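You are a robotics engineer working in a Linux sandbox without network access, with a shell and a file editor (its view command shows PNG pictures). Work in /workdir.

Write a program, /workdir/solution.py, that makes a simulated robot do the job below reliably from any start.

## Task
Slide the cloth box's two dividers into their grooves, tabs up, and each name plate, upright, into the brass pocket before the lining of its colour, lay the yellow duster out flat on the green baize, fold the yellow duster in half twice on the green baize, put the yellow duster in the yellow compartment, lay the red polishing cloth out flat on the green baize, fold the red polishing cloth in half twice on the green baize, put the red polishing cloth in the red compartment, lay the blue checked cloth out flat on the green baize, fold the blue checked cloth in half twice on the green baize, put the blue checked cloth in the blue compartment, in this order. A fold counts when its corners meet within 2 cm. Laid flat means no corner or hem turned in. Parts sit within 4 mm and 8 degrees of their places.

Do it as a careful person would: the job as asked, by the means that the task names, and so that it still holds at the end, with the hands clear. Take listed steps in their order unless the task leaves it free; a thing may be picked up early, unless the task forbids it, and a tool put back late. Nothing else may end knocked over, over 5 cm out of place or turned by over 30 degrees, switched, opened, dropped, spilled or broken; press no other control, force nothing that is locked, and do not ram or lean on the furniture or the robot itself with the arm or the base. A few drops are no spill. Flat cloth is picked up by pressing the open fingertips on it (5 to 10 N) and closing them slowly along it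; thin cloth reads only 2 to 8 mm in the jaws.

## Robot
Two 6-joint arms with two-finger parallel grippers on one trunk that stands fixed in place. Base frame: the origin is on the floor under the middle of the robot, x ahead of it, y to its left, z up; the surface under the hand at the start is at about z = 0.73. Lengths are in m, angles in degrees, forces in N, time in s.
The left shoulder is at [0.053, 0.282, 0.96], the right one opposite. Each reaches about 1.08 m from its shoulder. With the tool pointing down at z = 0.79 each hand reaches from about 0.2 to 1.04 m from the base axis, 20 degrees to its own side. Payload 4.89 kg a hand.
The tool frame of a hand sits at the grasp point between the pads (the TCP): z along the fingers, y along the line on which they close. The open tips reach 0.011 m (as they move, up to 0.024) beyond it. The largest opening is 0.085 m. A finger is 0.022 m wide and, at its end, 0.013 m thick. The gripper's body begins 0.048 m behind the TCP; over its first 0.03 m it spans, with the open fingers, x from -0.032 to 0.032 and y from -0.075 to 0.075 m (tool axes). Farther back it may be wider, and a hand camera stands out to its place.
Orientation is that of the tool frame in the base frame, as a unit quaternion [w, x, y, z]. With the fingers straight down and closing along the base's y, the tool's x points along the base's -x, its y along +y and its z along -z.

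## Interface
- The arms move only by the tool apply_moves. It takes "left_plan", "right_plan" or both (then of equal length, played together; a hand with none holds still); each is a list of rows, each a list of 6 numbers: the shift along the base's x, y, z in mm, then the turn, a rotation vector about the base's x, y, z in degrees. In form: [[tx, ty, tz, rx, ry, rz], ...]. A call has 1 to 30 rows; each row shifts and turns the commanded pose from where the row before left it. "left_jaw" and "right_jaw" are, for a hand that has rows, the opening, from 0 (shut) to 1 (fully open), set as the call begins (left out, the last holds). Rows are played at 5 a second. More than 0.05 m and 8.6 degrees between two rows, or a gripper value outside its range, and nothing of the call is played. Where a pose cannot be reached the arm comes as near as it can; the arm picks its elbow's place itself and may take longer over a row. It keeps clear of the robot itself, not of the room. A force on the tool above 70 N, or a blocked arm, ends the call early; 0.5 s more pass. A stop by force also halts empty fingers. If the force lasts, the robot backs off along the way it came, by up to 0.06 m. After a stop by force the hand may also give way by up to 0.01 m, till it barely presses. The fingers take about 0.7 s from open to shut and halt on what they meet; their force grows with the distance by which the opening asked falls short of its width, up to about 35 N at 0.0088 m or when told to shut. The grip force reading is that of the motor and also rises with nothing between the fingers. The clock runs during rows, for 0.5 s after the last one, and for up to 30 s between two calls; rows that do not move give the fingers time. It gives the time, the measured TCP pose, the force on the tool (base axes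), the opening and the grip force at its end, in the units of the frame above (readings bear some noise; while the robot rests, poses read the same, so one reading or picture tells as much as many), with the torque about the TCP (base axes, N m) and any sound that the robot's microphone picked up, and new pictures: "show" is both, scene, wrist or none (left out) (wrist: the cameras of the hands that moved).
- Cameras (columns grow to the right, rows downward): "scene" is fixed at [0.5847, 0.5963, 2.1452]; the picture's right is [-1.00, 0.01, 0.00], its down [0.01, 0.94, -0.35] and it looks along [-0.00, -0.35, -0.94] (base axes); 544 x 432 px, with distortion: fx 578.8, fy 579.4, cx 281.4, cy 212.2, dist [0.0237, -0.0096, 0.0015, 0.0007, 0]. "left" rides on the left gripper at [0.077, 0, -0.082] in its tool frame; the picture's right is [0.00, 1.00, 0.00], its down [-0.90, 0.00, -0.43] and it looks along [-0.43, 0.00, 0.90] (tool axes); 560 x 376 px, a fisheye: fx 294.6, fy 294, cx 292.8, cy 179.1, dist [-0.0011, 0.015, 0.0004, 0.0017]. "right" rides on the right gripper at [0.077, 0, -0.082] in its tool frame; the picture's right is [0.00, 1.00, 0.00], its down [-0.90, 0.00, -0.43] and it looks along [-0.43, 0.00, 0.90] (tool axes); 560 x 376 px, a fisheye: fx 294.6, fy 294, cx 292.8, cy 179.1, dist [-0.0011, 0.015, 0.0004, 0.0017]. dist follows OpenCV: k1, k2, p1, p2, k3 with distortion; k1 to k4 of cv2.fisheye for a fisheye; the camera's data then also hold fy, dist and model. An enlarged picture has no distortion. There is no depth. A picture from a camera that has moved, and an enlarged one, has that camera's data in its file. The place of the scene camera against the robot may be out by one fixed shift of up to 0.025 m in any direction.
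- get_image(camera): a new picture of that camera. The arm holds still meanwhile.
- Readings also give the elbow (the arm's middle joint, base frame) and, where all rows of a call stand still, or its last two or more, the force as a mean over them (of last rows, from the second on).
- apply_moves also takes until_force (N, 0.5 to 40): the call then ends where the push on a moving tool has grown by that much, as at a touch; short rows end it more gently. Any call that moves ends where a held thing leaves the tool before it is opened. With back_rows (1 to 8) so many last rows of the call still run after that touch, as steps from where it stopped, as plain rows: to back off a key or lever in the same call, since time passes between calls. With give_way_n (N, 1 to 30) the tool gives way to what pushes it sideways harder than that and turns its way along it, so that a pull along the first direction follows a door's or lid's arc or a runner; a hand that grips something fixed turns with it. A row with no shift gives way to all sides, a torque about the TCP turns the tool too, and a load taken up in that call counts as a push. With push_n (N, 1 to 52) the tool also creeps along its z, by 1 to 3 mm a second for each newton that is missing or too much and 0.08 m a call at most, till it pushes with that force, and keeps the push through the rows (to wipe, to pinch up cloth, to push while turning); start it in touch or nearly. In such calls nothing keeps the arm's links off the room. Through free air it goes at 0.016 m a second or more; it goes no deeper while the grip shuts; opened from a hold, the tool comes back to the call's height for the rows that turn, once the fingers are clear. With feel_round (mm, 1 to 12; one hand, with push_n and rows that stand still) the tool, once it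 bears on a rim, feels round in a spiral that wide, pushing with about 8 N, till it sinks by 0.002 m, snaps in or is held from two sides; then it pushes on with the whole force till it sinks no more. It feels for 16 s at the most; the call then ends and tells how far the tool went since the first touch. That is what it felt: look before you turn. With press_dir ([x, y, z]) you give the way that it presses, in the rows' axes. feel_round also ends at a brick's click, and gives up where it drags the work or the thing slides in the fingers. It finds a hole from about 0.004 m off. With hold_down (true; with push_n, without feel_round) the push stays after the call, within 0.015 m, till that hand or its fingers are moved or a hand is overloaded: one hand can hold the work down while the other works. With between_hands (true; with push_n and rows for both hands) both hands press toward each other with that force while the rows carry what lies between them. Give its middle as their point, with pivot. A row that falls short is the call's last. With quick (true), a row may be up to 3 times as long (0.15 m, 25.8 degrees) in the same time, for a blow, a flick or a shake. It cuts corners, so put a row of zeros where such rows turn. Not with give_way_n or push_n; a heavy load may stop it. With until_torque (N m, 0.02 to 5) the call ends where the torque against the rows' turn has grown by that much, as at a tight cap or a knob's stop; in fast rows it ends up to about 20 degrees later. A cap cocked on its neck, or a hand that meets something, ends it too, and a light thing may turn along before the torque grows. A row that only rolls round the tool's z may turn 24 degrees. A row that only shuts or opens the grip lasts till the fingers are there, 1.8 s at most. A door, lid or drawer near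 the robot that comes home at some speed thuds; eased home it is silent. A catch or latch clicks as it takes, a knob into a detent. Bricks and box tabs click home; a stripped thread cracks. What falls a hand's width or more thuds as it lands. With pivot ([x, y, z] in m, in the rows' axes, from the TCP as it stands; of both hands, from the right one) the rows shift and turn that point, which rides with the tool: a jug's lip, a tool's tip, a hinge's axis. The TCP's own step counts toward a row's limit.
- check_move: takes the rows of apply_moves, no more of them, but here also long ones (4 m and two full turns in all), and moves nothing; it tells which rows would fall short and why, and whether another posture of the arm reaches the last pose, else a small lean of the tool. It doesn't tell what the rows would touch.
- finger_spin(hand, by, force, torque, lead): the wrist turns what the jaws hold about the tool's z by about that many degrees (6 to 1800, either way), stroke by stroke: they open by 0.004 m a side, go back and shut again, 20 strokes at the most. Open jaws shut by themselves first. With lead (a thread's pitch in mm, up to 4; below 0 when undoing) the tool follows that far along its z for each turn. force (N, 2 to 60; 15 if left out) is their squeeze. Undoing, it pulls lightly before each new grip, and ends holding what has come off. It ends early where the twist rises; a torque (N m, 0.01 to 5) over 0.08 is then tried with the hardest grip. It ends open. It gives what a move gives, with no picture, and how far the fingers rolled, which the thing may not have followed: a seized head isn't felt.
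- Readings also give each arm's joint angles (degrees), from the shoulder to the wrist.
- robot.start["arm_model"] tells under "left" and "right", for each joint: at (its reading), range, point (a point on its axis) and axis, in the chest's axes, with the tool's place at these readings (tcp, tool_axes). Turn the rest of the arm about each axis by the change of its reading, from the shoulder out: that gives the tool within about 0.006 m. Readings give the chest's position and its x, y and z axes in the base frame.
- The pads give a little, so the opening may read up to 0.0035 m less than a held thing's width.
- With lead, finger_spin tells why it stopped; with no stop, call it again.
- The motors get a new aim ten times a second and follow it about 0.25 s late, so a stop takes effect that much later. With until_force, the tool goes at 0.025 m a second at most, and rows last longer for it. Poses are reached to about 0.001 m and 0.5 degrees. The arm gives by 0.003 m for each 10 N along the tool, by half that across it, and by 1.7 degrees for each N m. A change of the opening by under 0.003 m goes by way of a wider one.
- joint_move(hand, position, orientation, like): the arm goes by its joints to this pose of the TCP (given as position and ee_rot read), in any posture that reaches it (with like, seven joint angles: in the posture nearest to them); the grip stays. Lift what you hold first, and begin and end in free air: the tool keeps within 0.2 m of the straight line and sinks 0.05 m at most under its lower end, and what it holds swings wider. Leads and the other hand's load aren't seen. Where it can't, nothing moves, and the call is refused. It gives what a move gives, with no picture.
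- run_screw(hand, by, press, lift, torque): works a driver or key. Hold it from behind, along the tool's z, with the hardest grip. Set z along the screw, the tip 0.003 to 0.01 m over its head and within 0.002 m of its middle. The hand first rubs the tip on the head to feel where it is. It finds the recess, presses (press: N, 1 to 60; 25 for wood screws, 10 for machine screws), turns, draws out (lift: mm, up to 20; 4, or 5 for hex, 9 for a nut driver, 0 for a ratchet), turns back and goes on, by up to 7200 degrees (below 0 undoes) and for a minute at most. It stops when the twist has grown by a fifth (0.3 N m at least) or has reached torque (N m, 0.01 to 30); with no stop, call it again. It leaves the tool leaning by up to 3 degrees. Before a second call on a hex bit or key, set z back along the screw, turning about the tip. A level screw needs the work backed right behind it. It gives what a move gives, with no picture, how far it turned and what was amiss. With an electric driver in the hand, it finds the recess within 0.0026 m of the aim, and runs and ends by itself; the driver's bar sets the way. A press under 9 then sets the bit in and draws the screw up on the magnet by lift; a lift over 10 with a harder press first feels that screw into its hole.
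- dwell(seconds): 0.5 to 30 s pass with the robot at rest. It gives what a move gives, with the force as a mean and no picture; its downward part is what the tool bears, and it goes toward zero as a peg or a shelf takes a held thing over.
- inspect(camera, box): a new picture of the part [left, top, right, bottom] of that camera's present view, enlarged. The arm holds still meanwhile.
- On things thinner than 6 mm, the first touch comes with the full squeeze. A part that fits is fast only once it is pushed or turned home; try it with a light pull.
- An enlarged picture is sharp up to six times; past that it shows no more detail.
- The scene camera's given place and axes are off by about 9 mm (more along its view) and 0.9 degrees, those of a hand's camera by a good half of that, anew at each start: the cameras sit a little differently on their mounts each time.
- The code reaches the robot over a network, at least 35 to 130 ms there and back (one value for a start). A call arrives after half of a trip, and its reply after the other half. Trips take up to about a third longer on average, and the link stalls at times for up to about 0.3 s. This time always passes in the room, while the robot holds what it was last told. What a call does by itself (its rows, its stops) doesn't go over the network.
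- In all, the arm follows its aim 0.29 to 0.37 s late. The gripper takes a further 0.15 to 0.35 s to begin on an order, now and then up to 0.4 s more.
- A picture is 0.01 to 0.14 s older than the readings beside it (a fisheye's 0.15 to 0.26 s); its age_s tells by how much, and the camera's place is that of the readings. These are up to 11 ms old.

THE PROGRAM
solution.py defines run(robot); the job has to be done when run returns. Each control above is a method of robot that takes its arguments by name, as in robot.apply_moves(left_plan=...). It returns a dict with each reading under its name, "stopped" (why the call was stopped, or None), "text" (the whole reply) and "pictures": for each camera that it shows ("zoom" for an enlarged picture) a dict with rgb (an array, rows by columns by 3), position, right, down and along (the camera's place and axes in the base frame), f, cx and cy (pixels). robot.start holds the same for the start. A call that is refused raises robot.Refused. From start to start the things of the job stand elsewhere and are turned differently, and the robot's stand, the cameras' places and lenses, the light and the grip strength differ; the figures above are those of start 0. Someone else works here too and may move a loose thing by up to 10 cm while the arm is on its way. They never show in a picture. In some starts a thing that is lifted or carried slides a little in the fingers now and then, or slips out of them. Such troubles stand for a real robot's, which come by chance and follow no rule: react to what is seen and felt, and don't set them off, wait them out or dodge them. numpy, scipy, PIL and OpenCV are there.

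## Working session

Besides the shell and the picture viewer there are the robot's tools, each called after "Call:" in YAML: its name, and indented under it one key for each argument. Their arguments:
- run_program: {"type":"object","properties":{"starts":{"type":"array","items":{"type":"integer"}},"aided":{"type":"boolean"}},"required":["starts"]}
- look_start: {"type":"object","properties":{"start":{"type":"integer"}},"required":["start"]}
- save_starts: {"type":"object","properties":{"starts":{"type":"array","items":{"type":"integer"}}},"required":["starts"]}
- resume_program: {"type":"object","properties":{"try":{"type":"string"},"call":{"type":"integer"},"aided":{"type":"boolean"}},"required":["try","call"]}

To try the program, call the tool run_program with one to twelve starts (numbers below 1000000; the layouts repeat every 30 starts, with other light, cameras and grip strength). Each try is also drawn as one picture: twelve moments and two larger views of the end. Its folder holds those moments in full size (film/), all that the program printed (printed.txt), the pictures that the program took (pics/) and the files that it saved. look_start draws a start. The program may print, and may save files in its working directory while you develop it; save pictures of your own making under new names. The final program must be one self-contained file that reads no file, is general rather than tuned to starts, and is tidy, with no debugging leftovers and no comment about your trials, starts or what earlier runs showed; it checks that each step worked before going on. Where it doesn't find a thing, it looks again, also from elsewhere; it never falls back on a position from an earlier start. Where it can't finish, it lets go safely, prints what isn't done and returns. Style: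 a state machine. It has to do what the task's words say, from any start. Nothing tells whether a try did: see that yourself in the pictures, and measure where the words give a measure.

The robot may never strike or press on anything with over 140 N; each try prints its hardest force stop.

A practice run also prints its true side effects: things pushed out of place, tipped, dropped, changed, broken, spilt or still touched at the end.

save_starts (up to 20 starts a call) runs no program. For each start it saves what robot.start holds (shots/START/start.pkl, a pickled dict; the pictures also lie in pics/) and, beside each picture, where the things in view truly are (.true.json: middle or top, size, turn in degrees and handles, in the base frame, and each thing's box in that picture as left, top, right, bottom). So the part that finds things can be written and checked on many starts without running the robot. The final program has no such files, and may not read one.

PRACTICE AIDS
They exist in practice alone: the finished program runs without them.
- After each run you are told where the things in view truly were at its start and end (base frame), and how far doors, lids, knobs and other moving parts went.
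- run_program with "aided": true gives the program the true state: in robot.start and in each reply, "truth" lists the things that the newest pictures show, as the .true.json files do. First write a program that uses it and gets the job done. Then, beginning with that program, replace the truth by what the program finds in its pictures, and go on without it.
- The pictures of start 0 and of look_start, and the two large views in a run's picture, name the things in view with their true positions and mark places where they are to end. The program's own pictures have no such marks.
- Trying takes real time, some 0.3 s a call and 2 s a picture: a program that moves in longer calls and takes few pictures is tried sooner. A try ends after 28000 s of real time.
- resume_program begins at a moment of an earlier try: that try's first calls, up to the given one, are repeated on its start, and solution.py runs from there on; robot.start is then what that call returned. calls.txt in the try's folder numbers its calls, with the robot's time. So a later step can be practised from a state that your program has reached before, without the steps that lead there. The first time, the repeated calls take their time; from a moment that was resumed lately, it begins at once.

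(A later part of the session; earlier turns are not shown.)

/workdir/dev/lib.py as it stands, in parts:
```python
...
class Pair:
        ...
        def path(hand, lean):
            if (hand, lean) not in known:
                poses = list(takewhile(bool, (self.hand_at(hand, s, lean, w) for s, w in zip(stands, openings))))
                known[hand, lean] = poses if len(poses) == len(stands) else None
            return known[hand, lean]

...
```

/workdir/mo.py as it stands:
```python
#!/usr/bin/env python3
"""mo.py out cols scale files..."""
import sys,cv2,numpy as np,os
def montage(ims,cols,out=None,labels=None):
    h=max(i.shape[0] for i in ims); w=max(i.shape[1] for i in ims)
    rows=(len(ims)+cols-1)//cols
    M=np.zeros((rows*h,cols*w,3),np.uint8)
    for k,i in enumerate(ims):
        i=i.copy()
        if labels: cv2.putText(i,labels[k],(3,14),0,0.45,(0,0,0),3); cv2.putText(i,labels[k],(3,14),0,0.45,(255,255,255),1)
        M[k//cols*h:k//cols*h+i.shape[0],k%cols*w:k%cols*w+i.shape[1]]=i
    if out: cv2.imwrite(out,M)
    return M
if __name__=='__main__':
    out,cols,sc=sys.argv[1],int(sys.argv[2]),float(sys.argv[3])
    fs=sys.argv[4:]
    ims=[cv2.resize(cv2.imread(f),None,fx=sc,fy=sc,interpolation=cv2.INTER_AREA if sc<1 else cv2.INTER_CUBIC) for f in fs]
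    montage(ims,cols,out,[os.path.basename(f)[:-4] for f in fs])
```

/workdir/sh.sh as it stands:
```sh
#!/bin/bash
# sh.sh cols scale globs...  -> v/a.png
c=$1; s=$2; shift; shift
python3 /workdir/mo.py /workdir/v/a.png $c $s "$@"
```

Call:
run_program:
  starts: [0,1,2,3,4,5,6,7,8,9,19,26]
  aided: true

```text
start 0: the program ran to its end; ended at 266 s after 162 calls; force stops 0; side effects: none; picture: runs/018_start0/film.png
truly, at the start (base frame, m): cloth box middle [0.885, -0.061, 0.755], turned -91.0 degrees; divider middle [0.816, -0.378, 0.768], turned -88.0 degrees; divider middle [0.818, -0.422, 0.768], turned -88.0 degrees; red name plate middle [0.58, -0.386, 0.766], turned -109.0 degrees; yellow name plate middle [0.625, -0.402, 0.766], turned -109.0 degrees; blue name plate middle [0.535, -0.37, 0.766], turned -109.0 degrees; yellow duster middle [0.57, 0.346, 0.747]; green baize top [0.618, 0.04, 0.73], turned -90.0 degrees; yellow compartment top [0.892, -0.061, 0.736], turned -91.0 degrees; red polishing cloth middle [0.835, 0.399, 0.746]; red compartment top [0.897, 0.115, 0.736], turned -91.0 degrees; blue checked cloth middle [0.592, -0.246, 0.744]; blue compartment top [0.888, -0.237, 0.736], turned -91.0 degrees; plate block middle [0.58, -0.386, 0.74], turned -109.0 degrees; slotted block middle [0.817, -0.4, 0.74], turned -88.0 degrees
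truly, at the end (base frame, m): cloth box middle [0.885, -0.061, 0.755], turned -91.0 degrees; divider middle [0.816, -0.378, 0.768], turned -88.0 degrees; divider middle [0.818, -0.422, 0.768], turned -88.0 degrees; red name plate middle [0.58, -0.386, 0.766], turned -109.0 degrees; yellow name plate middle [0.625, -0.402, 0.766], turned -109.0 degrees; blue name plate middle [0.535, -0.37, 0.766], turned -109.0 degrees; yellow duster middle [0.851, -0.044, 0.756]; green baize top [0.618, 0.04, 0.73], turned -90.0 degrees; yellow compartment top [0.892, -0.061, 0.736], turned -91.0 degrees; red polishing cloth middle [0.621, 0.047, 0.733]; red compartment top [0.897, 0.115, 0.736], turned -91.0 degrees; blue checked cloth middle [0.592, -0.246, 0.744]; blue compartment top [0.888, -0.237, 0.736], turned -91.0 degrees; plate block middle [0.58, -0.386, 0.74], turned -109.0 degrees; slotted block middle [0.817, -0.4, 0.74], turned -88.0 degrees
truly, parts that move: door lever turns from 0 (shut) to 40 (open) degrees: -0 at the start, -0 to -0 on the way, -0 at the end

start 1: the program ran to its end; ended at 300 s after 162 calls; force stops 0; side effects: none; picture: runs/018_start1/film.png
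truly, at the start (base frame, m): cloth box middle [0.886, -0.194, 0.755], turned -89.0 degrees; divider middle [0.829, -0.519, 0.768], turned -82.0 degrees; divider middle [0.836, -0.562, 0.768], turned -82.0 degrees; red name plate middle [0.58, -0.53, 0.766], turned -99.0 degrees; yellow name plate middle [0.628, -0.538, 0.766], turned -99.0 degrees; blue name plate middle [0.533, -0.523, 0.766], turned -99.0 degrees; yellow duster middle [0.6, 0.272, 0.746]; green baize top [0.618, -0.11, 0.73], turned -90.0 degrees; yellow compartment top [0.893, -0.193, 0.736], turned -89.0 degrees; red polishing cloth middle [0.848, 0.239, 0.747]; red compartment top [0.89, -0.017, 0.736], turned -89.0 degrees; blue checked cloth middle [0.639, -0.41, 0.754]; blue compartment top [0.896, -0.369, 0.736], turned -89.0 degrees; plate block middle [0.58, -0.53, 0.74], turned -99.0 degrees
truly, at the end (base frame, m): cloth box middle [0.886, -0.194, 0.755], turned -89.0 degrees; divider middle [0.829, -0.519, 0.768], turned -82.0 degrees; divider middle [0.836, -0.562, 0.768], turned -82.0 degrees; red name plate middle [0.58, -0.53, 0.766], turned -99.0 degrees; yellow name plate middle [0.628, -0.538, 0.766], turned -99.0 degrees; blue name plate middle [0.533, -0.523, 0.766], turned -99.0 degrees; yellow duster middle [0.6, 0.272, 0.746]; green baize top [0.618, -0.11, 0.73], turned -90.0 degrees; yellow compartment top [0.893, -0.193, 0.736], turned -89.0 degrees; red polishing cloth middle [0.891, -0.002, 0.754]; red compartment top [0.89, -0.017, 0.736], turned -89.0 degrees; blue checked cloth middle [0.624, -0.105, 0.733]; blue compartment top [0.896, -0.369, 0.736], turned -89.0 degrees; plate block middle [0.58, -0.53, 0.74], turned -99.0 degrees; slotted block middle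 [0.832, -0.541, 0.74], turned -82.0 degrees
truly, parts that move: door lever turns from 0 (shut) to 40 (open) degrees: -0 at the start, -0 to -0 on the way, -0 at the end

start 2: the program crashed; ended at 142 s after 85 calls; force stops 0; side effects: hand cloth is still touched; picture: runs/018_start2/film.png
truly, at the start (base frame, m): cloth box middle [0.83, -0.139, 0.755], turned -88.0 degrees; divider middle [0.765, -0.483, 0.768], turned -87.0 degrees; divider middle [0.767, -0.527, 0.768], turned -87.0 degrees; red name plate middle [0.522, -0.473, 0.766], turned -104.0 degrees; yellow name plate middle [0.568, -0.485, 0.766], turned -104.0 degrees; blue name plate middle [0.475, -0.462, 0.766], turned -104.0 degrees; yellow duster middle [0.49, 0.344, 0.746]; green baize top [0.568, -0.06, 0.73], turned -90.0 degrees; yellow compartment top [0.837, -0.139, 0.736], turned -88.0 degrees; red polishing cloth middle [0.8, 0.322, 0.746]; red compartment top [0.83, 0.037, 0.736], turned -88.0 degrees; blue checked cloth middle [0.563, -0.331, 0.746]; blue compartment top [0.845, -0.315, 0.736], turned -88.0 degrees; plate block middle [0.522, -0.473, 0.74], turned -104.0 degrees; slotted block middle [0.766, -0.505, 0.74], turned -87.0 degrees
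truly, at the end (base frame, m): cloth box middle [0.83, -0.139, 0.755], turned -88.0 degrees; divider middle [0.765, -0.483, 0.768], turned -87.0 degrees; divider middle [0.767, -0.527, 0.768], turned -87.0 degrees; red name plate middle [0.522, -0.473, 0.766], turned -104.0 degrees; yellow name plate middle [0.568, -0.485, 0.766], turned -104.0 degrees; blue name plate middle [0.475, -0.462, 0.766], turned -104.0 degrees; yellow duster middle [0.49, 0.344, 0.746]; green baize top [0.568, -0.06, 0.73], turned -90.0 degrees; yellow compartment top [0.837, -0.139, 0.736], turned -88.0 degrees; red polishing cloth middle [0.8, 0.322, 0.746]; red compartment top [0.83, 0.037, 0.736], turned -88.0 degrees; blue checked cloth middle [0.559, -0.046, 0.74]; blue compartment top [0.845, -0.315, 0.736], turned -88.0 degrees; plate block middle [0.522, -0.473, 0.74], turned -104.0 degrees; slotted block middle [0.766, -0.505, 0.74], turned -87.0 degrees
Traceback (most recent call last):
  File "solution.py", line 1439, in run
    s1,_=cloth.fold(q[[0,1]].mean(0),q[[2,3]].mean(0),w,tilt,0.008 if tilt==0 else 0.003,lambda n:own2(body,f'a{tilt}{n}'))
         ~~~~~~~~~~^^^^^^^^^^^^^^^^^^^^^^^^^^^^^^^^^^^^^^^^^^^^^^^^^^^^^^^^^^^^^^^^^^^^^^^^^^^^^^^^^^^^^^^^^^^^^^^^^^^^^^^^
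  File "solution.py", line 1137, in fold
    raise Trouble("the cloth was not caught by both hands")
<run_path>.Trouble: the cloth was not caught by both hands

During handling of the above exception, another exception occurred:

Traceback (most recent call last):
  File "solution.py", line 1450, in run
    if k==0: clear_away(cloth)
             ~~~~~~~~~~^^^^^^^
  File "solution.py", line 1395, in clear_away
    body.travel({h:[body.stance(h,at(body.pose(h).p,table.level+0.33),body.arms[h].yaw(body.pose(h))),body.stance(h,at(c,table.level+0.33)),body.stance(h,at(c,table.level+0.08))]})
                                                                                                      ~~~~~~~~~~~^^^^^^^^^^^^^^^^^^^^^^^^^^
  File "solution.py", line 593, in stance
    raise Trouble(f"the {hand} hand cannot reach that place")
<run_path>.Trouble: the left hand cannot reach that place

start 3: the program crashed; ended at 286 s after 151 calls; force stops 0; side effects: none; picture: runs/018_start3/film.png
truly, at the start (base frame, m): cloth box middle [0.737, 0.276, 0.755], turned -90.0 degrees; divider middle [0.615, -0.05, 0.768], turned -96.0 degrees; divider middle [0.611, -0.094, 0.768], turned -96.0 degrees; red name plate middle [0.41, -0.113, 0.766], turned -92.0 degrees; yellow name plate middle [0.458, -0.114, 0.766], turned -92.0 degrees; blue name plate middle [0.362, -0.111, 0.766], turned -92.0 degrees; yellow duster middle [0.438, 0.699, 0.744]; green baize top [0.467, 0.34, 0.73], turned -90.0 degrees; yellow compartment top [0.744, 0.276, 0.736], turned -90.0 degrees; red polishing cloth middle [0.695, 0.666, 0.749]; red compartment top [0.745, 0.452, 0.736], turned -90.0 degrees; blue checked cloth middle [0.478, 0.039, 0.749]; blue compartment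 top [0.744, 0.1, 0.736], turned -90.0 degrees; slotted block middle [0.613, -0.072, 0.74], turned -96.0 degrees; plate block middle [0.41, -0.113, 0.74], turned -92.0 degrees
truly, at the end (base frame, m): cloth box middle [0.737, 0.276, 0.755], turned -90.0 degrees; divider middle [0.615, -0.05, 0.768], turned -96.0 degrees; divider middle [0.611, -0.094, 0.768], turned -96.0 degrees; red name plate middle [0.41, -0.113, 0.766], turned -92.0 degrees; yellow name plate middle [0.458, -0.114, 0.766], turned -92.0 degrees; blue name plate middle [0.362, -0.111, 0.766], turned -92.0 degrees; yellow duster middle [0.474, 0.331, 0.734]; green baize top [0.467, 0.34, 0.73], turned -90.0 degrees; yellow compartment top [0.744, 0.276, 0.736], turned -90.0 degrees; red polishing cloth middle [0.695, 0.666, 0.749]; red compartment top [0.745, 0.452, 0.736], turned -90.0 degrees; blue checked cloth middle [0.478, 0.039, 0.749]; blue compartment top [0.744, 0.1, 0.736], turned -90.0 degrees; plate block middle [0.41, -0.113, 0.74], turned -92.0 degrees; slotted block middle [0.613, -0.072, 0.74], turned -96.0 degrees
Traceback (most recent call last):
  File "solution.py", line 1437, in run
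    q=flatten(cloth).quadrilateral()
      ~~~~~~~^^^^^^^
  File "solution.py", line 1390, in flatten
    raise Trouble('not flat')
<run_path>.Trouble: not flat

During handling of the above exception, another exception occurred:

Traceback (most recent call last):
  File "solution.py", line 1450, in run
    if k==0: clear_away(cloth)
             ~~~~~~~~~~^^^^^^^
  File "solution.py", line 1394, in clear_away
    h=cloth.catch(cloth.look()); c=np.array([t['top'] for t in body.robot.start['truth'] if t['name']==cloth.colour+' compartment'][0])
  File "solution.py", line 1065, in catch
    raise Trouble("the heap was not caught")
<run_path>.Trouble: the heap was not caught

start 4: the program ran to its end; ended at 291 s after 175 calls; force stops 0; side effects: none; picture: runs/018_start4/film.png
truly, at the start (base frame, m): cloth box middle [0.788, 0.026, 0.755], turned -91.0 degrees; divider middle [0.673, -0.308, 0.768], turned -101.0 degrees; divider middle [0.664, -0.351, 0.768], turned -101.0 degrees; red name plate middle [0.452, -0.309, 0.766], turned -79.0 degrees; yellow name plate middle [0.499, -0.3, 0.766], turned -79.0 degrees; blue name plate middle [0.405, -0.318, 0.766], turned -79.0 degrees; yellow duster middle [0.457, 0.5, 0.747]; green baize top [0.517, 0.09, 0.73], turned -90.0 degrees; yellow compartment top [0.794, 0.026, 0.736], turned -91.0 degrees; red polishing cloth middle [0.738, 0.412, 0.746]; red compartment top [0.796, 0.202, 0.736], turned -91.0 degrees; blue checked cloth middle [0.511, -0.19, 0.748]; blue compartment top [0.792, -0.15, 0.736], turned -91.0 degrees; slotted block middle [0.668, -0.33, 0.74], turned -101.0 degrees; plate block middle [0.452, -0.309, 0.74], turned -79.0 degrees
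truly, at the end (base frame, m): cloth box middle [0.789, 0.026, 0.755], turned -91.0 degrees; divider middle [0.673, -0.308, 0.768], turned -101.0 degrees; divider middle [0.664, -0.351, 0.768], turned -101.0 degrees; red name plate middle [0.452, -0.309, 0.766], turned -79.0 degrees; blue name plate middle [0.405, -0.318, 0.766], turned -79.0 degrees; yellow duster middle [0.457, 0.5, 0.747]; green baize top [0.517, 0.09, 0.73], turned -90.0 degrees; yellow compartment top [0.796, 0.026, 0.736], turned -91.0 degrees; red polishing cloth middle [0.786, 0.217, 0.752]; red compartment top [0.799, 0.202, 0.736], turned -91.0 degrees; blue checked cloth middle [0.522, 0.1, 0.733]; blue compartment top [0.793, -0.15, 0.736], turned -91.0 degrees; plate block middle [0.452, -0.309, 0.74], turned -79.0 degrees; slotted block middle [0.668, -0.33, 0.74], turned -101.0 degrees
truly, parts that move: door lever turns from 0 (shut) to 40 (open) degrees: -0 at the start, -0 to -0 on the way, -0 at the end

start 5: the program ran to its end; ended at 403 s after 255 calls; force stops 0; side effects: none; picture: runs/018_start5/film.png
truly, at the start (base frame, m): cloth box middle [0.784, -0.007, 0.755], turned -91.0 degrees; divider middle [0.705, -0.34, 0.768], turned -92.0 degrees; divider middle [0.703, -0.384, 0.768], turned -92.0 degrees; red name plate middle [0.499, -0.309, 0.766], turned -89.0 degrees; yellow name plate middle [0.547, -0.308, 0.766], turned -89.0 degrees; blue name plate middle [0.451, -0.31, 0.766], turned -89.0 degrees; yellow duster middle [0.498, 0.48, 0.745]; green baize top [0.518, 0.09, 0.73], turned -90.0 degrees; yellow compartment top [0.791, -0.007, 0.736], turned -91.0 degrees; red polishing cloth middle [0.77, 0.473, 0.746]; red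 compartment top [0.795, 0.169, 0.736], turned -91.0 degrees; blue checked cloth middle [0.514, -0.196, 0.75]; blue compartment top [0.786, -0.183, 0.736], turned -91.0 degrees; plate block middle [0.499, -0.309, 0.74], turned -89.0 degrees; slotted block middle [0.704, -0.362, 0.74], turned -92.0 degrees; door lever middle [0.922, 0.811, 1.021], turned to -0.0 degrees (shut 0.0, open 40.0)
truly, at the end (base frame, m): cloth box middle [0.785, -0.007, 0.755], turned -91.0 degrees; divider middle [0.705, -0.34, 0.768], turned -92.0 degrees; divider middle [0.703, -0.384, 0.768], turned -92.0 degrees; red name plate middle [0.499, -0.309, 0.766], turned -89.0 degrees; yellow name plate middle [0.547, -0.308, 0.766], turned -89.0 degrees; blue name plate middle [0.451, -0.31, 0.766], turned -89.0 degrees; yellow duster middle [0.793, -0.004, 0.748]; green baize top [0.518, 0.09, 0.73], turned -90.0 degrees; yellow compartment top [0.792, -0.007, 0.736], turned -91.0 degrees; red polishing cloth middle [0.77, 0.473, 0.746]; red compartment top [0.796, 0.169, 0.736], turned -91.0 degrees; blue checked cloth middle [0.735, -0.183, 0.757]; blue compartment top [0.788, -0.183, 0.736], turned -91.0 degrees; slotted block middle [0.704, -0.362, 0.74], turned -92.0 degrees
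truly, parts that move: door lever turns from 0 (shut) to 40 (open) degrees: -0 at the start, -0 to -0 on the way, -0 at the end

start 6: the program ran to its end; ended at 449 s after 250 calls; force stops 1, the hardest at 70 N; side effects: none; picture: runs/018_start6/film.png
truly, at the start (base frame, m): cloth box middle [0.785, -0.162, 0.755], turned -90.0 degrees; divider middle [0.698, -0.485, 0.768], turned -84.0 degrees; divider middle [0.703, -0.529, 0.768], turned -84.0 degrees; red name plate middle [0.508, -0.443, 0.766], turned -92.0 degrees; yellow name plate middle [0.556, -0.444, 0.766], turned -92.0 degrees; blue name plate middle [0.462, -0.441, 0.766], turned -92.0 degrees; yellow duster middle [0.527, 0.243, 0.747]; green baize top [0.518, -0.06, 0.73], turned -90.0 degrees; yellow compartment top [0.792, -0.162, 0.736], turned -90.0 degrees; red polishing cloth middle [0.765, 0.269, 0.747]; red compartment top [0.794, 0.014, 0.736], turned -90.0 degrees; blue checked cloth middle [0.52, -0.344, 0.753]; blue compartment top [0.791, -0.338, 0.736], turned -90.0 degrees; plate block middle [0.508, -0.443, 0.74], turned -92.0 degrees; slotted block middle [0.701, -0.507, 0.74], turned -84.0 degrees
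truly, at the end (base frame, m): cloth box middle [0.787, -0.162, 0.755], turned -91.0 degrees; divider middle [0.698, -0.485, 0.768], turned -84.0 degrees; divider middle [0.703, -0.529, 0.768], turned -84.0 degrees; yellow name plate middle [0.556, -0.444, 0.766], turned -92.0 degrees; yellow duster middle [0.81, -0.128, 0.752]; green baize top [0.518, -0.06, 0.73], turned -90.0 degrees; yellow compartment top [0.794, -0.162, 0.736], turned -91.0 degrees; red polishing cloth middle [0.786, 0.0, 0.754]; red compartment top [0.796, 0.014, 0.736], turned -91.0 degrees; blue checked cloth middle [0.52, -0.344, 0.753]; blue compartment top [0.791, -0.338, 0.736], turned -91.0 degrees
truly, parts that move: door lever turns from 0 (shut) to 40 (open) degrees: -0 at the start, -0 to -0 on the way, -0 at the end

start 7: the program ran to its end; ended at 286 s after 176 calls; force stops 0; side effects: none; picture: runs/018_start7/film.png
truly, at the start (base frame, m): cloth box middle [0.906, -0.059, 0.755], turned 91.0 degrees; divider middle [0.808, -0.385, 0.768], turned -91.0 degrees; divider middle [0.808, -0.429, 0.768], turned -91.0 degrees; red name plate middle [0.608, -0.37, 0.766], turned -94.0 degrees; yellow name plate middle [0.656, -0.374, 0.766], turned -94.0 degrees; blue name plate middle [0.56, -0.367, 0.766], turned -94.0 degrees; yellow duster middle [0.623, 0.388, 0.745]; green baize top [0.667, 0.04, 0.73], turned -90.0 degrees; yellow compartment top [0.899, -0.059, 0.736], turned 91.0 degrees; red polishing cloth middle [0.91, 0.385, 0.747]; red compartment top [0.904, -0.235, 0.736], turned 91.0 degrees; blue checked cloth middle [0.654, -0.219, 0.747]; blue compartment top [0.895, 0.117, 0.736], turned 91.0 degrees; plate block middle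 [0.608, -0.37, 0.74], turned -94.0 degrees; slotted block middle [0.808, -0.407, 0.74], turned -91.0 degrees
truly, at the end (base frame, m): cloth box middle [0.91, -0.059, 0.755], turned 90.0 degrees; divider middle [0.808, -0.385, 0.768], turned -91.0 degrees; divider middle [0.808, -0.429, 0.768], turned -91.0 degrees; red name plate middle [0.608, -0.37, 0.766], turned -94.0 degrees; yellow name plate middle [0.656, -0.374, 0.766], turned -94.0 degrees; blue name plate middle [0.56, -0.367, 0.766], turned -94.0 degrees; yellow duster middle [0.623, 0.388, 0.745]; green baize top [0.667, 0.04, 0.73], turned -90.0 degrees; yellow compartment top [0.903, -0.059, 0.736], turned 90.0 degrees; red polishing cloth middle [0.906, -0.228, 0.75]; red compartment top [0.903, -0.235, 0.736], turned 90.0 degrees; blue checked cloth middle [0.666, 0.033, 0.735]; blue compartment top [0.904, 0.117, 0.736], turned 90.0 degrees; plate block middle [0.608, -0.37, 0.74], turned -94.0 degrees
truly, parts that move: door lever turns from 0 (shut) to 40 (open) degrees: -0 at the start, -0 to -0 on the way, -0 at the end

start 8: the program ran to its end; ended at 320 s after 216 calls; force stops 0; side effects: none; picture: runs/018_start8/film.png
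truly, at the start (base frame, m): cloth box middle [0.783, 0.0, 0.755], turned -90.0 degrees; divider middle [0.656, -0.317, 0.768], turned -92.0 degrees; divider middle [0.654, -0.361, 0.768], turned -92.0 degrees; red name plate middle [0.458, -0.347, 0.766], turned -102.0 degrees; yellow name plate middle [0.505, -0.357, 0.766], turned -102.0 degrees; blue name plate middle [0.411, -0.337, 0.766], turned -102.0 degrees; yellow duster middle [0.481, 0.491, 0.748]; green baize top [0.518, 0.09, 0.73], turned -90.0 degrees; yellow compartment top [0.79, 0.0, 0.736], turned -90.0 degrees; red polishing cloth middle [0.741, 0.401, 0.746]; red compartment top [0.79, 0.176, 0.736], turned -90.0 degrees; blue checked cloth middle [0.541, -0.172, 0.748]; blue compartment top [0.79, -0.176, 0.736], turned -90.0 degrees; plate block middle [0.458, -0.347, 0.74], turned -102.0 degrees; slotted block middle [0.655, -0.339, 0.74], turned -92.0 degrees
truly, at the end (base frame, m): cloth box middle [0.784, 0.0, 0.755], turned -90.0 degrees; divider middle [0.656, -0.317, 0.768], turned -92.0 degrees; divider middle [0.654, -0.361, 0.768], turned -92.0 degrees; red name plate middle [0.458, -0.347, 0.766], turned -102.0 degrees; yellow name plate middle [0.505, -0.357, 0.766], turned -102.0 degrees; blue name plate middle [0.411, -0.337, 0.766], turned -102.0 degrees; yellow duster middle [0.756, -0.023, 0.758]; green baize top [0.518, 0.09, 0.73], turned -90.0 degrees; yellow compartment top [0.79, 0.0, 0.736], turned -90.0 degrees; red polishing cloth middle [0.741, 0.401, 0.746]; red compartment top [0.79, 0.176, 0.736], turned -90.0 degrees; blue checked cloth middle [0.768, -0.186, 0.755]; blue compartment top [0.791, -0.176, 0.736], turned -90.0 degrees; slotted block middle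 [0.655, -0.339, 0.74], turned -92.0 degrees

start 9: the program ran to its end; ended at 304 s after 201 calls; force stops 1, the hardest at 70 N; side effects: none; picture: runs/018_start9/film.png
truly, at the start (base frame, m): cloth box middle [0.844, -0.056, 0.755], turned -90.0 degrees; divider middle [0.742, -0.369, 0.768], turned -92.0 degrees; divider middle [0.74, -0.412, 0.768], turned -92.0 degrees; red name plate middle [0.495, -0.38, 0.766], turned -99.0 degrees; yellow name plate middle [0.542, -0.387, 0.766], turned -99.0 degrees; blue name plate middle [0.447, -0.372, 0.766], turned -99.0 degrees; yellow duster middle [0.547, 0.398, 0.745]; green baize top [0.567, 0.04, 0.73], turned -90.0 degrees; yellow compartment top [0.851, -0.056, 0.736], turned -90.0 degrees; red polishing cloth middle [0.809, 0.426, 0.747]; red compartment top [0.85, 0.12, 0.736], turned -90.0 degrees; blue checked cloth middle [0.559, -0.237, 0.747]; blue compartment top [0.851, -0.232, 0.736], turned -90.0 degrees; plate block middle [0.495, -0.38, 0.74], turned -99.0 degrees; slotted block middle [0.741, -0.39, 0.74], turned -92.0 degrees
truly, at the end (base frame, m): cloth box middle [0.844, -0.056, 0.755], turned -90.0 degrees; divider middle [0.742, -0.369, 0.768], turned -92.0 degrees; divider middle [0.74, -0.412, 0.768], turned -92.0 degrees; red name plate middle [0.495, -0.38, 0.766], turned -99.0 degrees; yellow name plate middle [0.542, -0.387, 0.766], turned -99.0 degrees; blue name plate middle [0.447, -0.372, 0.766], turned -99.0 degrees; yellow duster middle [0.844, -0.07, 0.753]; green baize top [0.567, 0.04, 0.73], turned -90.0 degrees; yellow compartment top [0.851, -0.056, 0.736], turned -90.0 degrees; red polishing cloth middle [0.846, 0.138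, 0.746]; red compartment top [0.85, 0.12, 0.736], turned -90.0 degrees; blue checked cloth middle [0.559, -0.237, 0.747]; blue compartment top [0.851, -0.232, 0.736], turned -90.0 degrees; plate block middle [0.495, -0.38, 0.74], turned -99.0 degrees; slotted block middle [0.741, -0.39, 0.74], turned -92.0 degrees
truly, parts that move: door lever turns from 0 (shut) to 40 (open) degrees: -0 at the start, -0 to -0 on the way, -0 at the end

start 19: the program ran to its end; ended at 360 s after 229 calls; force stops 0; side effects: none; picture: runs/018_start19/film.png
truly, at the start (base frame, m): cloth box middle [0.93, -0.136, 0.755], turned -89.0 degrees; divider middle [0.881, -0.455, 0.768], turned -97.0 degrees; divider middle [0.875, -0.498, 0.768], turned -97.0 degrees; red name plate middle [0.632, -0.492, 0.766], turned -68.0 degrees; yellow name plate middle [0.677, -0.474, 0.766], turned -68.0 degrees; blue name plate middle [0.588, -0.51, 0.766], turned -68.0 degrees; yellow duster middle [0.639, 0.279, 0.748]; green baize top [0.668, -0.06, 0.73], turned -90.0 degrees; yellow compartment top [0.937, -0.136, 0.736], turned -89.0 degrees; red polishing cloth middle [0.909, 0.285, 0.746]; red compartment top [0.934, 0.04, 0.736], turned -89.0 degrees; blue checked cloth middle [0.696, -0.344, 0.745]; blue compartment top [0.941, -0.312, 0.736], turned -89.0 degrees; plate block middle [0.632, -0.492, 0.74], turned -68.0 degrees; slotted block middle [0.878, -0.476, 0.74], turned -97.0 degrees
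truly, at the end (base frame, m): cloth box middle [0.93, -0.136, 0.755], turned -89.0 degrees; divider middle [0.881, -0.455, 0.768], turned -97.0 degrees; divider middle [0.875, -0.498, 0.768], turned -97.0 degrees; red name plate middle [0.632, -0.492, 0.766], turned -68.0 degrees; yellow name plate middle [0.677, -0.474, 0.766], turned -68.0 degrees; blue name plate middle [0.588, -0.51, 0.766], turned -68.0 degrees; yellow duster middle [0.639, 0.279, 0.748]; green baize top [0.668, -0.06, 0.73], turned -90.0 degrees; yellow compartment top [0.937, -0.136, 0.736], turned -89.0 degrees; red polishing cloth middle [0.943, 0.023, 0.752]; red compartment top [0.934, 0.04, 0.736], turned -89.0 degrees; blue checked cloth middle [0.904, -0.336, 0.761]; blue compartment top [0.941, -0.312, 0.736], turned -89.0 degrees; slotted block middle [0.878, -0.476, 0.74], turned -97.0 degrees; plate block middle [0.632, -0.492, 0.74], turned -68.0 degrees
truly, parts that move: door lever turns from 0 (shut) to 40 (open) degrees: -0 at the start, -0 to -0 on the way, -0 at the end

start 26: the program ran to its end; ended at 380 s after 245 calls; force stops 0; side effects: none; picture: runs/018_start26/film.png
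truly, at the start (base frame, m): cloth box middle [0.828, -0.334, 0.755], turned -93.0 degrees; divider middle [0.751, -0.679, 0.768], turned -93.0 degrees; divider middle [0.748, -0.723, 0.768], turned -93.0 degrees; red name plate middle [0.523, -0.661, 0.766], turned -62.0 degrees; yellow name plate middle [0.566, -0.639, 0.766], turned -62.0 degrees; blue name plate middle [0.481, -0.683, 0.766], turned -62.0 degrees; yellow duster middle [0.501, 0.082, 0.745]; green baize top [0.568, -0.26, 0.73], turned -90.0 degrees; yellow compartment top [0.835, -0.334, 0.736], turned -93.0 degrees; red polishing cloth middle [0.797, 0.087, 0.744]; red compartment top [0.844, -0.159, 0.736], turned -93.0 degrees; blue checked cloth middle [0.578, -0.532, 0.748]; blue compartment top [0.826, -0.51, 0.736], turned -93.0 degrees; plate block middle [0.523, -0.661, 0.74], turned -62.0 degrees; slotted block middle [0.75, -0.701, 0.74], turned -93.0 degrees
truly, at the end (base frame, m): cloth box middle [0.828, -0.334, 0.755], turned -93.0 degrees; divider middle [0.751, -0.679, 0.768], turned -93.0 degrees; divider middle [0.748, -0.723, 0.768], turned -93.0 degrees; red name plate middle [0.523, -0.661, 0.766], turned -62.0 degrees; yellow name plate middle [0.566, -0.639, 0.766], turned -62.0 degrees; blue name plate middle [0.481, -0.683, 0.766], turned -62.0 degrees; yellow duster middle [0.833, -0.333, 0.748]; green baize top [0.568, -0.26, 0.73], turned -90.0 degrees; yellow compartment top [0.835, -0.335, 0.736], turned -93.0 degrees; red polishing cloth middle [0.797, 0.087, 0.744]; red compartment top [0.844, -0.159, 0.736], turned -93.0 degrees; blue checked cloth middle [0.829, -0.539, 0.753]; blue compartment top [0.827, -0.51, 0.736], turned -93.0 degrees; slotted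 block middle [0.75, -0.701, 0.74], turned -93.0 degrees
```

```bash
cd /workdir; for d in runs/018_start*; do echo $d; grep -E "FLAT|VARIANT|FAILED|trouble|fold[12] |carry " $d/log.txt | sed -E "s/\{'centre.*//; s/^\[[^]]*\] //" | cut -c1-130 | tr '\n' '|'; echo; done; ./sh.sh 6 0.58 $(ls runs/018_start*/dbg/*_fold[12].jpg)
```

```text
runs/018_start0
FLAT after 3|VARIANT yellow 0 0.03 0|fold1 yellow area 0.0371 sides [0.1312 0.264  0.1291 0.276 ] stray 0.0076 [(90, 1), (90, 5), (88, 4), (91, 3)] |fold2 yellow area 0.0189 sides [0.1214 0.1301 0.1291 0.1267] stray 0.0139 [None, (89, 5), (101, 2), (124, 2)] |carry right (array([ 0., -0.,  0.]), 92.20259816176578) (array([  4.4698, -11.1365,   0.    ]), 89.00000000000001) -0.031801591007|carry grip 0.0023|FLAT after 2|VARIANT red 30 0.03 2|FAILED the cloth was not caught by both hands|
runs/018_start1
FLAT after 6|VARIANT red 0 0.03 1|FAILED the cloth was not caught by both hands|FLAT after 2|VARIANT blue 30 0.03 0|FAILED the cloth was not caught by both hands|
runs/018_start19
FLAT after 3|VARIANT red 30 0.044 1|fold1 red area 0.0363 sides [0.115  0.2661 0.1261 0.2705] stray 0.0162 [(122, 2), (89, 2), (99, 2), (95, 2)] |fold2 red area 0.0186 sides [0.1322 0.1293 0.111  0.1528] stray 0.0225 [(86, 1), (90, 5), (96, 1), (112, 4)] |carry left (array([ 0., -0.,  0.]), -93.99091309842973) (array([-10.1505, -25.0193,   0.    ]), -89.00000000000001) -0.03382935897|carry grip 0.0025|FLAT after 3|VARIANT blue 0 0.044 0|fold1 blue area 0.0358 sides [0.1321 0.278  0.1191 0.2773] stray 0.0042 [(96, 2), (88, 1), (91, 1), (89, 2)] |fold2 blue area 0.0166 sides [0.141  0.111  0.1348 0.0962] stray 0.021 [(98, 1), (90, 5), (91, 2), (98, 2)] |carry right (array([ 0., -0.,  0.]), 90.51616422976473) (array([ 1.0371, -8.94  ,  0.    ]), 91.0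) -0.0314793726743446|carry grip 0.0042|
runs/018_start2
trouble the cloth was not caught by both hands|FLAT after 4|VARIANT blue 0 0.03 2|FAILED the cloth was not caught by both hands|
runs/018_start26
FLAT after 6|VARIANT blue 30 0.044 2|fold1 blue area 0.0378 sides [0.131 0.275 0.132 0.279] stray 0.0075 [(91, 2), (89, 2), (87, 2), (92, 1)] |fold2 blue area 0.0212 sides [0.1321 0.1831 0.0566 0.1598] stray 0.0412 [(96, 1), (91, 3), (99, 6), (107, 3)] |carry right (array([ 0., -0.,  0.]), -70.87238983392831) (array([ 0., -0.,  0.]), -93.00000000000003) -0.030079197637004465|carry grip 0.0029|FLAT after 1|VARIANT yellow 0 0.044 1|fold1 yellow area 0.0376 sides [0.13   0.2731 0.1252 0.2774] stray 0.0065 [(92, 1), (90, 4), (94, 2), (93, 3)] |fold2 yellow area 0.0211 sides [0.13   0.1322 0.1303 0.171 ] stray 0.0122 [(93, 2), (91, 6), (114, 3), (74, 8)] |carry right (array([ 0., -0.,  0.]), 93.03556912505553) (array([ 0., -0.,  0.]), 87.0) -0.030079197637004465|carry grip 0.0024|
runs/018_start3
trouble the heap was not caught|trouble the heap was not caught|FAILED not flat|
runs/018_start4
FLAT after 4|VARIANT red 30 0.03 2|fold1 red area 0.0363 sides [0.131  0.267  0.1251 0.275 ] stray 0.0067 [(91, 1), (88, 1), (91, 4), (91, 3)] |fold2 red area 0.0191 sides [0.1187 0.129  0.1313 0.1335] stray 0.0166 [(127, 3), (104, 3), (89, 3), (98, 2)] |carry left (array([ 0., -0.,  0.]), -90.4441444331119) (array([ 0., -0.,  0.]), -91.0) -0.030079197637004465|carry grip 0.003|FLAT after 2|VARIANT blue 0 0.03 1|FAILED the cloth was not caught by both hands|
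runs/018_start5
trouble the left hand did not get where it was sent|FLAT after 6|VARIANT blue 30 0.03 0|fold1 blue area 0.0381 sides [0.1308 0.2715 0.1044 0.2941] stray 0.0217 [(92, 1), (88, 3), (82, 6), (95, 0)] |fold2 blue area 0.021 sides [0.1475 0.128  0.1376 0.1468] stray 0.0127 [(86, 2), (88, 4), (113, 2), (94, 3)] |carry right (array([ 0., -0.,  0.]), 89.55238582913941) (array([ 0., -0.,  0.]), 89.00000000000001) -0.030079197637004465|carry grip 0.0021|FLAT after 2|VARIANT yellow 0 0.03 2|fold1 yellow area 0.0374 sides [0.1132 0.2721 0.1281 0.2841] stray 0.0147 [(142, 0), (88, 5), (89, 2), (90, 3)] |fold2 yellow area 0.0194 sides [0.13   0.12   0.1138 0.166 ] stray 0.0196 [(89, 3), (94, 4), (96, 5), (107, 3)] |carry right (array([ 0., -0.,  0.]), 89.52254622269047) (array([ 0., -0.,  0.]), 89.00000000000001) -0.030079197637004465|carry grip 0.003|
runs/018_start6
FAILED not flat|FLAT after 3|VARIANT red 30 0.044 1|fold1 red area 0.0352 sides [0.1271 0.271  0.0994 0.277 ] stray 0.0132 [(93, 1), (88, 2), (98, 4), (138, 0)] |fold2 red area 0.0211 sides [0.1212 0.1351 0.1207 0.1981] stray 0.0154 [(60, 13), (106, 5), (95, 2), (92, 1)] |carry right (array([ 0., -0.,  0.]), 82.76975736074846) (array([ 0., -0.,  0.]), 90.00000000000001) -0.030079197637004465|carry grip 0.003|
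runs/018_start7
FLAT after 2|VARIANT red 0 0.044 0|fold1 red area 0.0374 sides [0.1351 0.273  0.1231 0.2714] stray 0.0103 [(94, 1), (87, 3), (90, 3), (155, 0)] |fold2 red area 0.0218 sides [0.1232 0.1292 0.1101 0.1833] stray 0.0294 [(89, 3), None, (91, 5), (94, 1)] |carry right (array([ 0., -0.,  0.]), -93.10602709561635) (array([ 0., -0.,  0.]), 91.0) -0.030079197637004465|carry grip 0.0018|FLAT after 2|VARIANT blue 30 0.044 2|fold1 blue area 0.0384 sides [0.1144 0.277  0.1382 0.273 ] stray 0.0133 [(99, 3), (96, 1), (95, 1), (89, 1)] |FAILED the left hand did not get where it was sent|
runs/018_start8
FLAT after 2|VARIANT blue 0 0.044 1|fold1 blue area 0.0367 sides [0.131  0.265  0.1301 0.273 ] stray 0.0067 [(90, 4), (89, 2), (91, 1), (91, 2)] |fold2 blue area 0.0201 sides [0.1318 0.1201 0.1317 0.1332] stray 0.0283 [(154, 0), (106, 5), (88, 4), (96, 5)] |carry right (array([ 0., -0.,  0.]), 92.38594403038871) (array([ 0., -0.,  0.]), 90.00000000000001) -0.030079197637004465|carry grip 0.0022|FLAT after 3|VARIANT yellow 30 0.044 0|fold1 yellow area 0.0372 sides [0.1281 0.269  0.129  0.277 ] stray 0.0089 [(92, 2), (90, 3), (88, 3), (94, 3)] |fold2 yellow area 0.0205 sides [0.1296 0.131  0.1291 0.147 ] stray 0.0156 [(103, 2), (102, 6), (90, 5), (93, 4)] |carry right (array([ 0., -0.,  0.]), 89.99999999999999) (array([ 0., -0.,  0.]), 90.00000000000001) -0.030079197637004465|carry grip 0.0024|
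runs/018_start9
FLAT after 2|VARIANT yellow 30 0.044 0|fold1 yellow area 0.0362 sides [0.127  0.266  0.1291 0.273 ] stray 0.0096 [(92, 2), (89, 2), (88, 3), (92, 1)] |fold2 yellow area 0.0202 sides [0.0975 0.1316 0.126  0.1645] stray 0.026 [(103, 2), None, (92, 4), (96, 2)] |carry right (array([ 0., -0.,  0.]), 84.33271432176082) (array([ 1.1805, -2.758 ,  0.    ]), 90.00000000000001) -0.030512112273414|carry grip 0.0031|FLAT after 2|VARIANT red 0 0.044 2|fold1 red area 0.0388 sides [0.1422 0.275  0.1282 0.2753] stray 0.0042 [(94, 1), (89, 1), (95, 1), (91, 1)] |fold2 red area 0.0195 sides [0.1369 0.1351 0.1361 0.1251] stray 0.0089 [(119, 1), (91, 3), (90, 4), (136, 0)] |carry left (array([ 0., -0.,  0.]), -92.54480437981306) (array([ 0., -0.,  0.]), -89.99999999999999) -0.030079197637004465|carry grip 0.0036|
```

View /workdir/v/a.png

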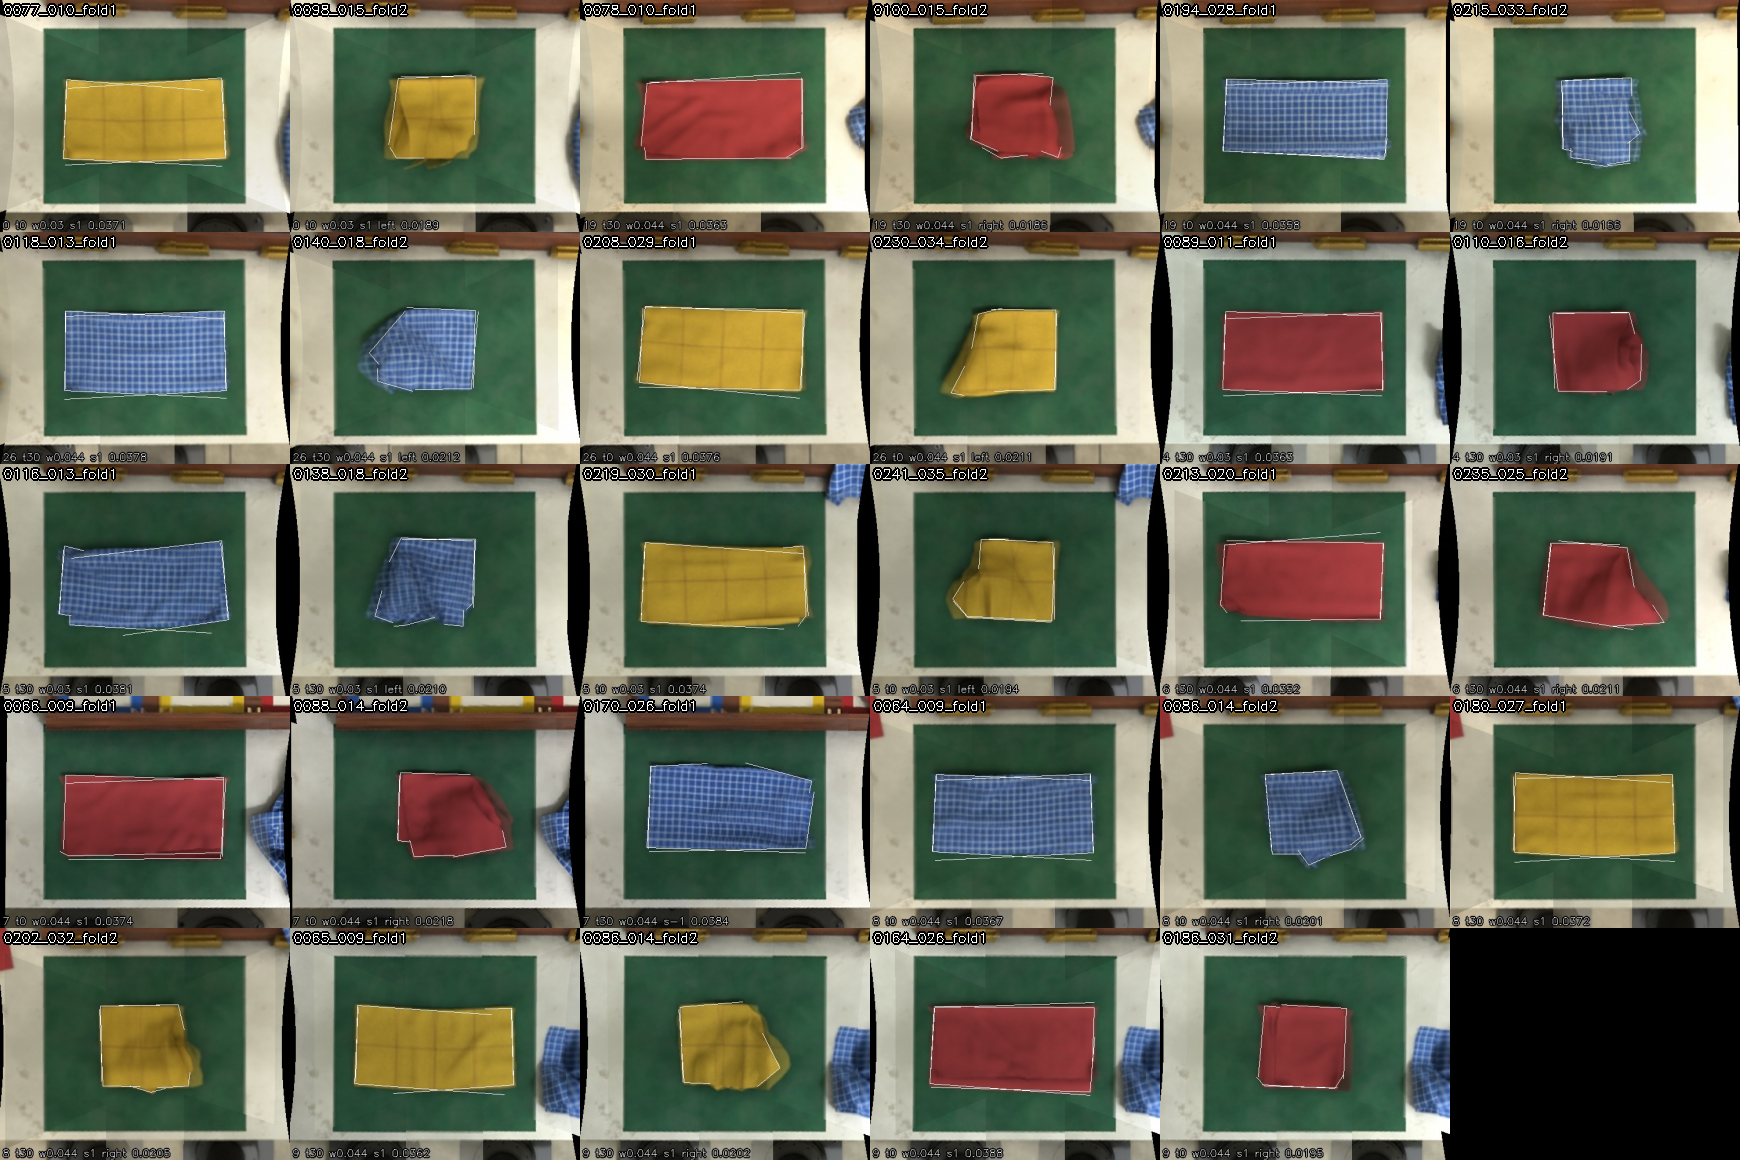

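```bash
cd /workdir; python3 - <<'E'
import glob,cv2,sys
sys.path.insert(0,'/workdir')
from mo import montage
ims=[];lab=[]
for f in sorted(glob.glob('runs/018_start*/dbg/*_k2.jpg')):
    im=cv2.imread(f); h,w=im.shape[:2]; ims.append(im[10:-10,w//2-190:w//2+190]); lab.append(f.split('/')[1][9:]+' '+f[-15:-11])
montage(ims,5,'v/a.png',lab)
E
```

```text
(no output)
```

View /workdir/v/a.png

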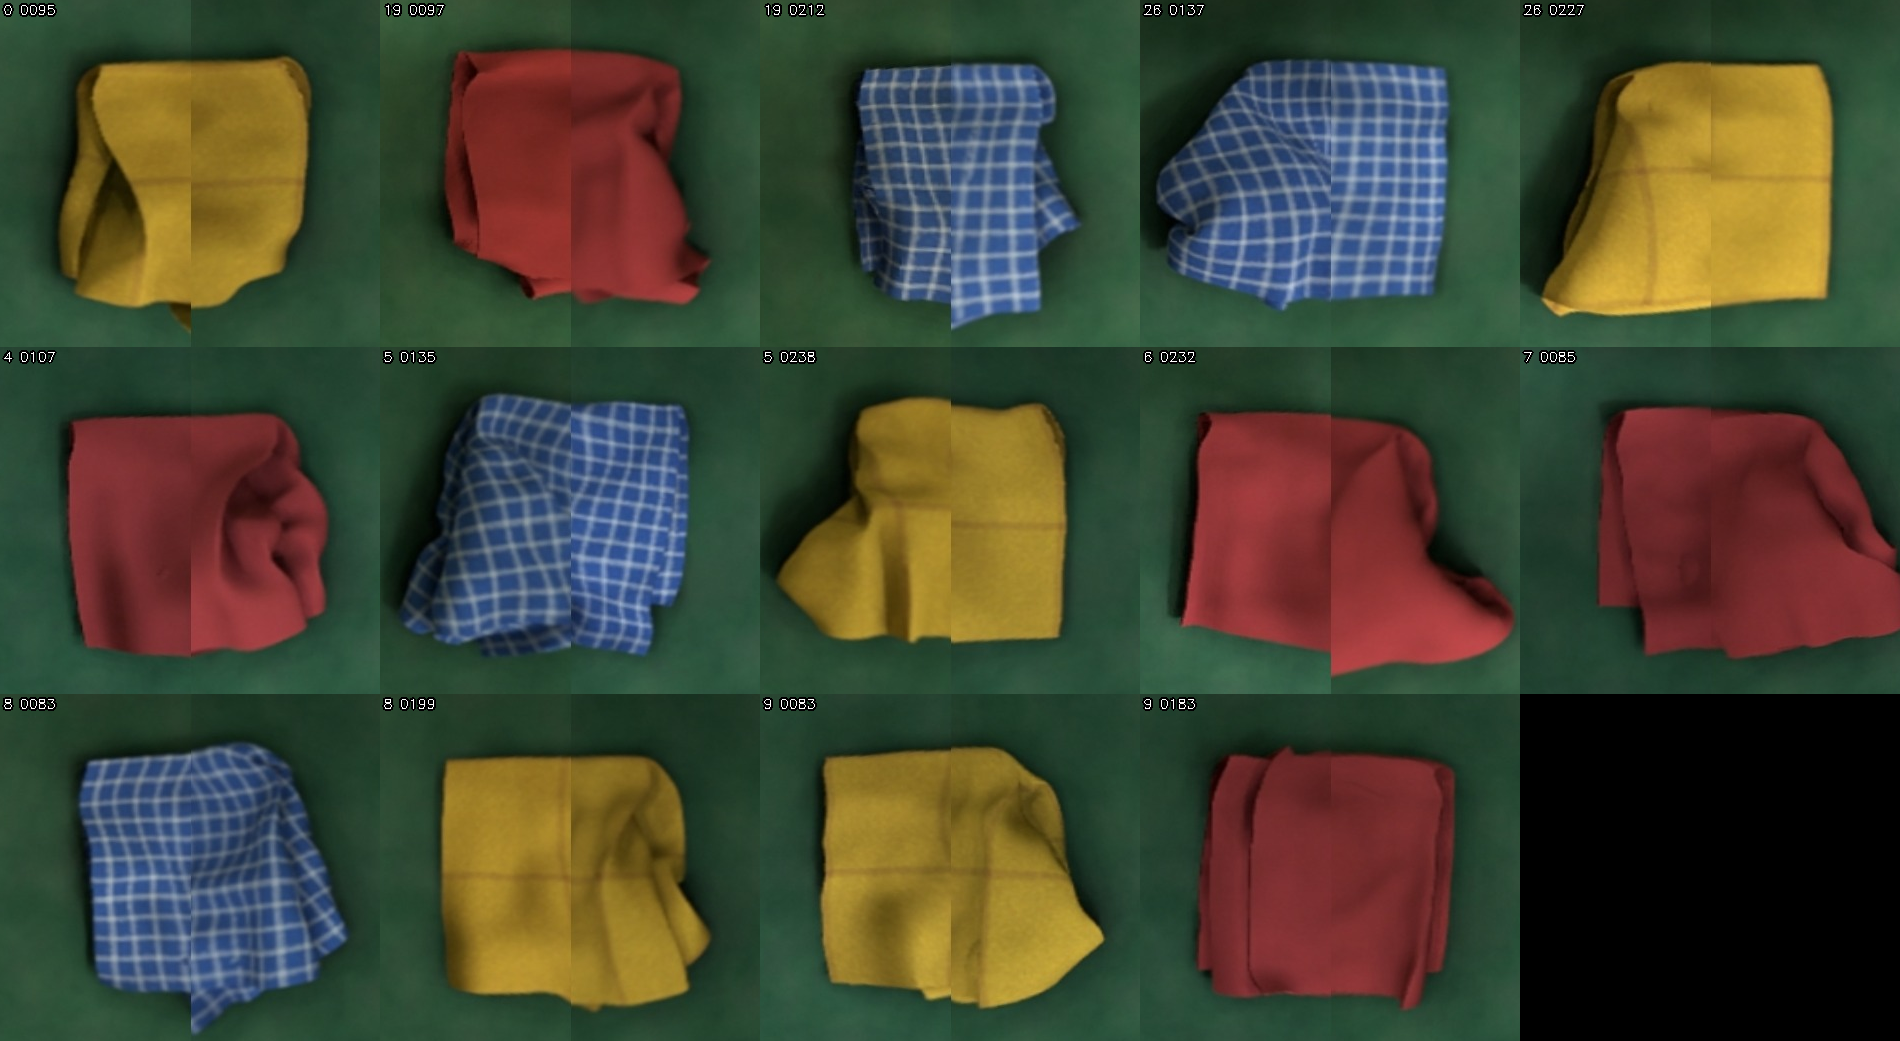

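```bash
cd /workdir; python3 - <<'E'
import glob,cv2,sys,numpy as np
sys.path.insert(0,'/workdir')
from mo import montage
ims=[];lab=[]
for f in sorted(glob.glob('runs/018_start*/dbg/*_pk_shut.jpg')):
    d=f.rsplit('/',1)[0]; k=int(f.split('_')[-3])
    g=[glob.glob(f'{d}/*_{k+j:03d}_*.jpg') for j in (0,1,2)]
    p=[cv2.resize(cv2.imread(x[0]),(200 if j!=1 else 230,200)) for j,x in enumerate(g) if x]
    im=np.hstack(p); ims.append(cv2.resize(im,(630,200))); lab.append(f.split('/')[1][9:]+' '+f.split('/')[-1][:4])
montage(ims,3,'v/a.png',lab)
ims=[];lab=[]
for f in sorted(glob.glob('runs/018_start*/dbg/*_k1.jpg')):
    im=cv2.imread(f); h,w=im.shape[:2]; ims.append(cv2.resize(im[40:-40],None,fx=0.85,fy=0.85)); lab.append(f.split('/')[1][9:]+' '+f[-15:-11])
montage(ims,4,'v/b.png',lab)
E
```

```text
(no output)
```

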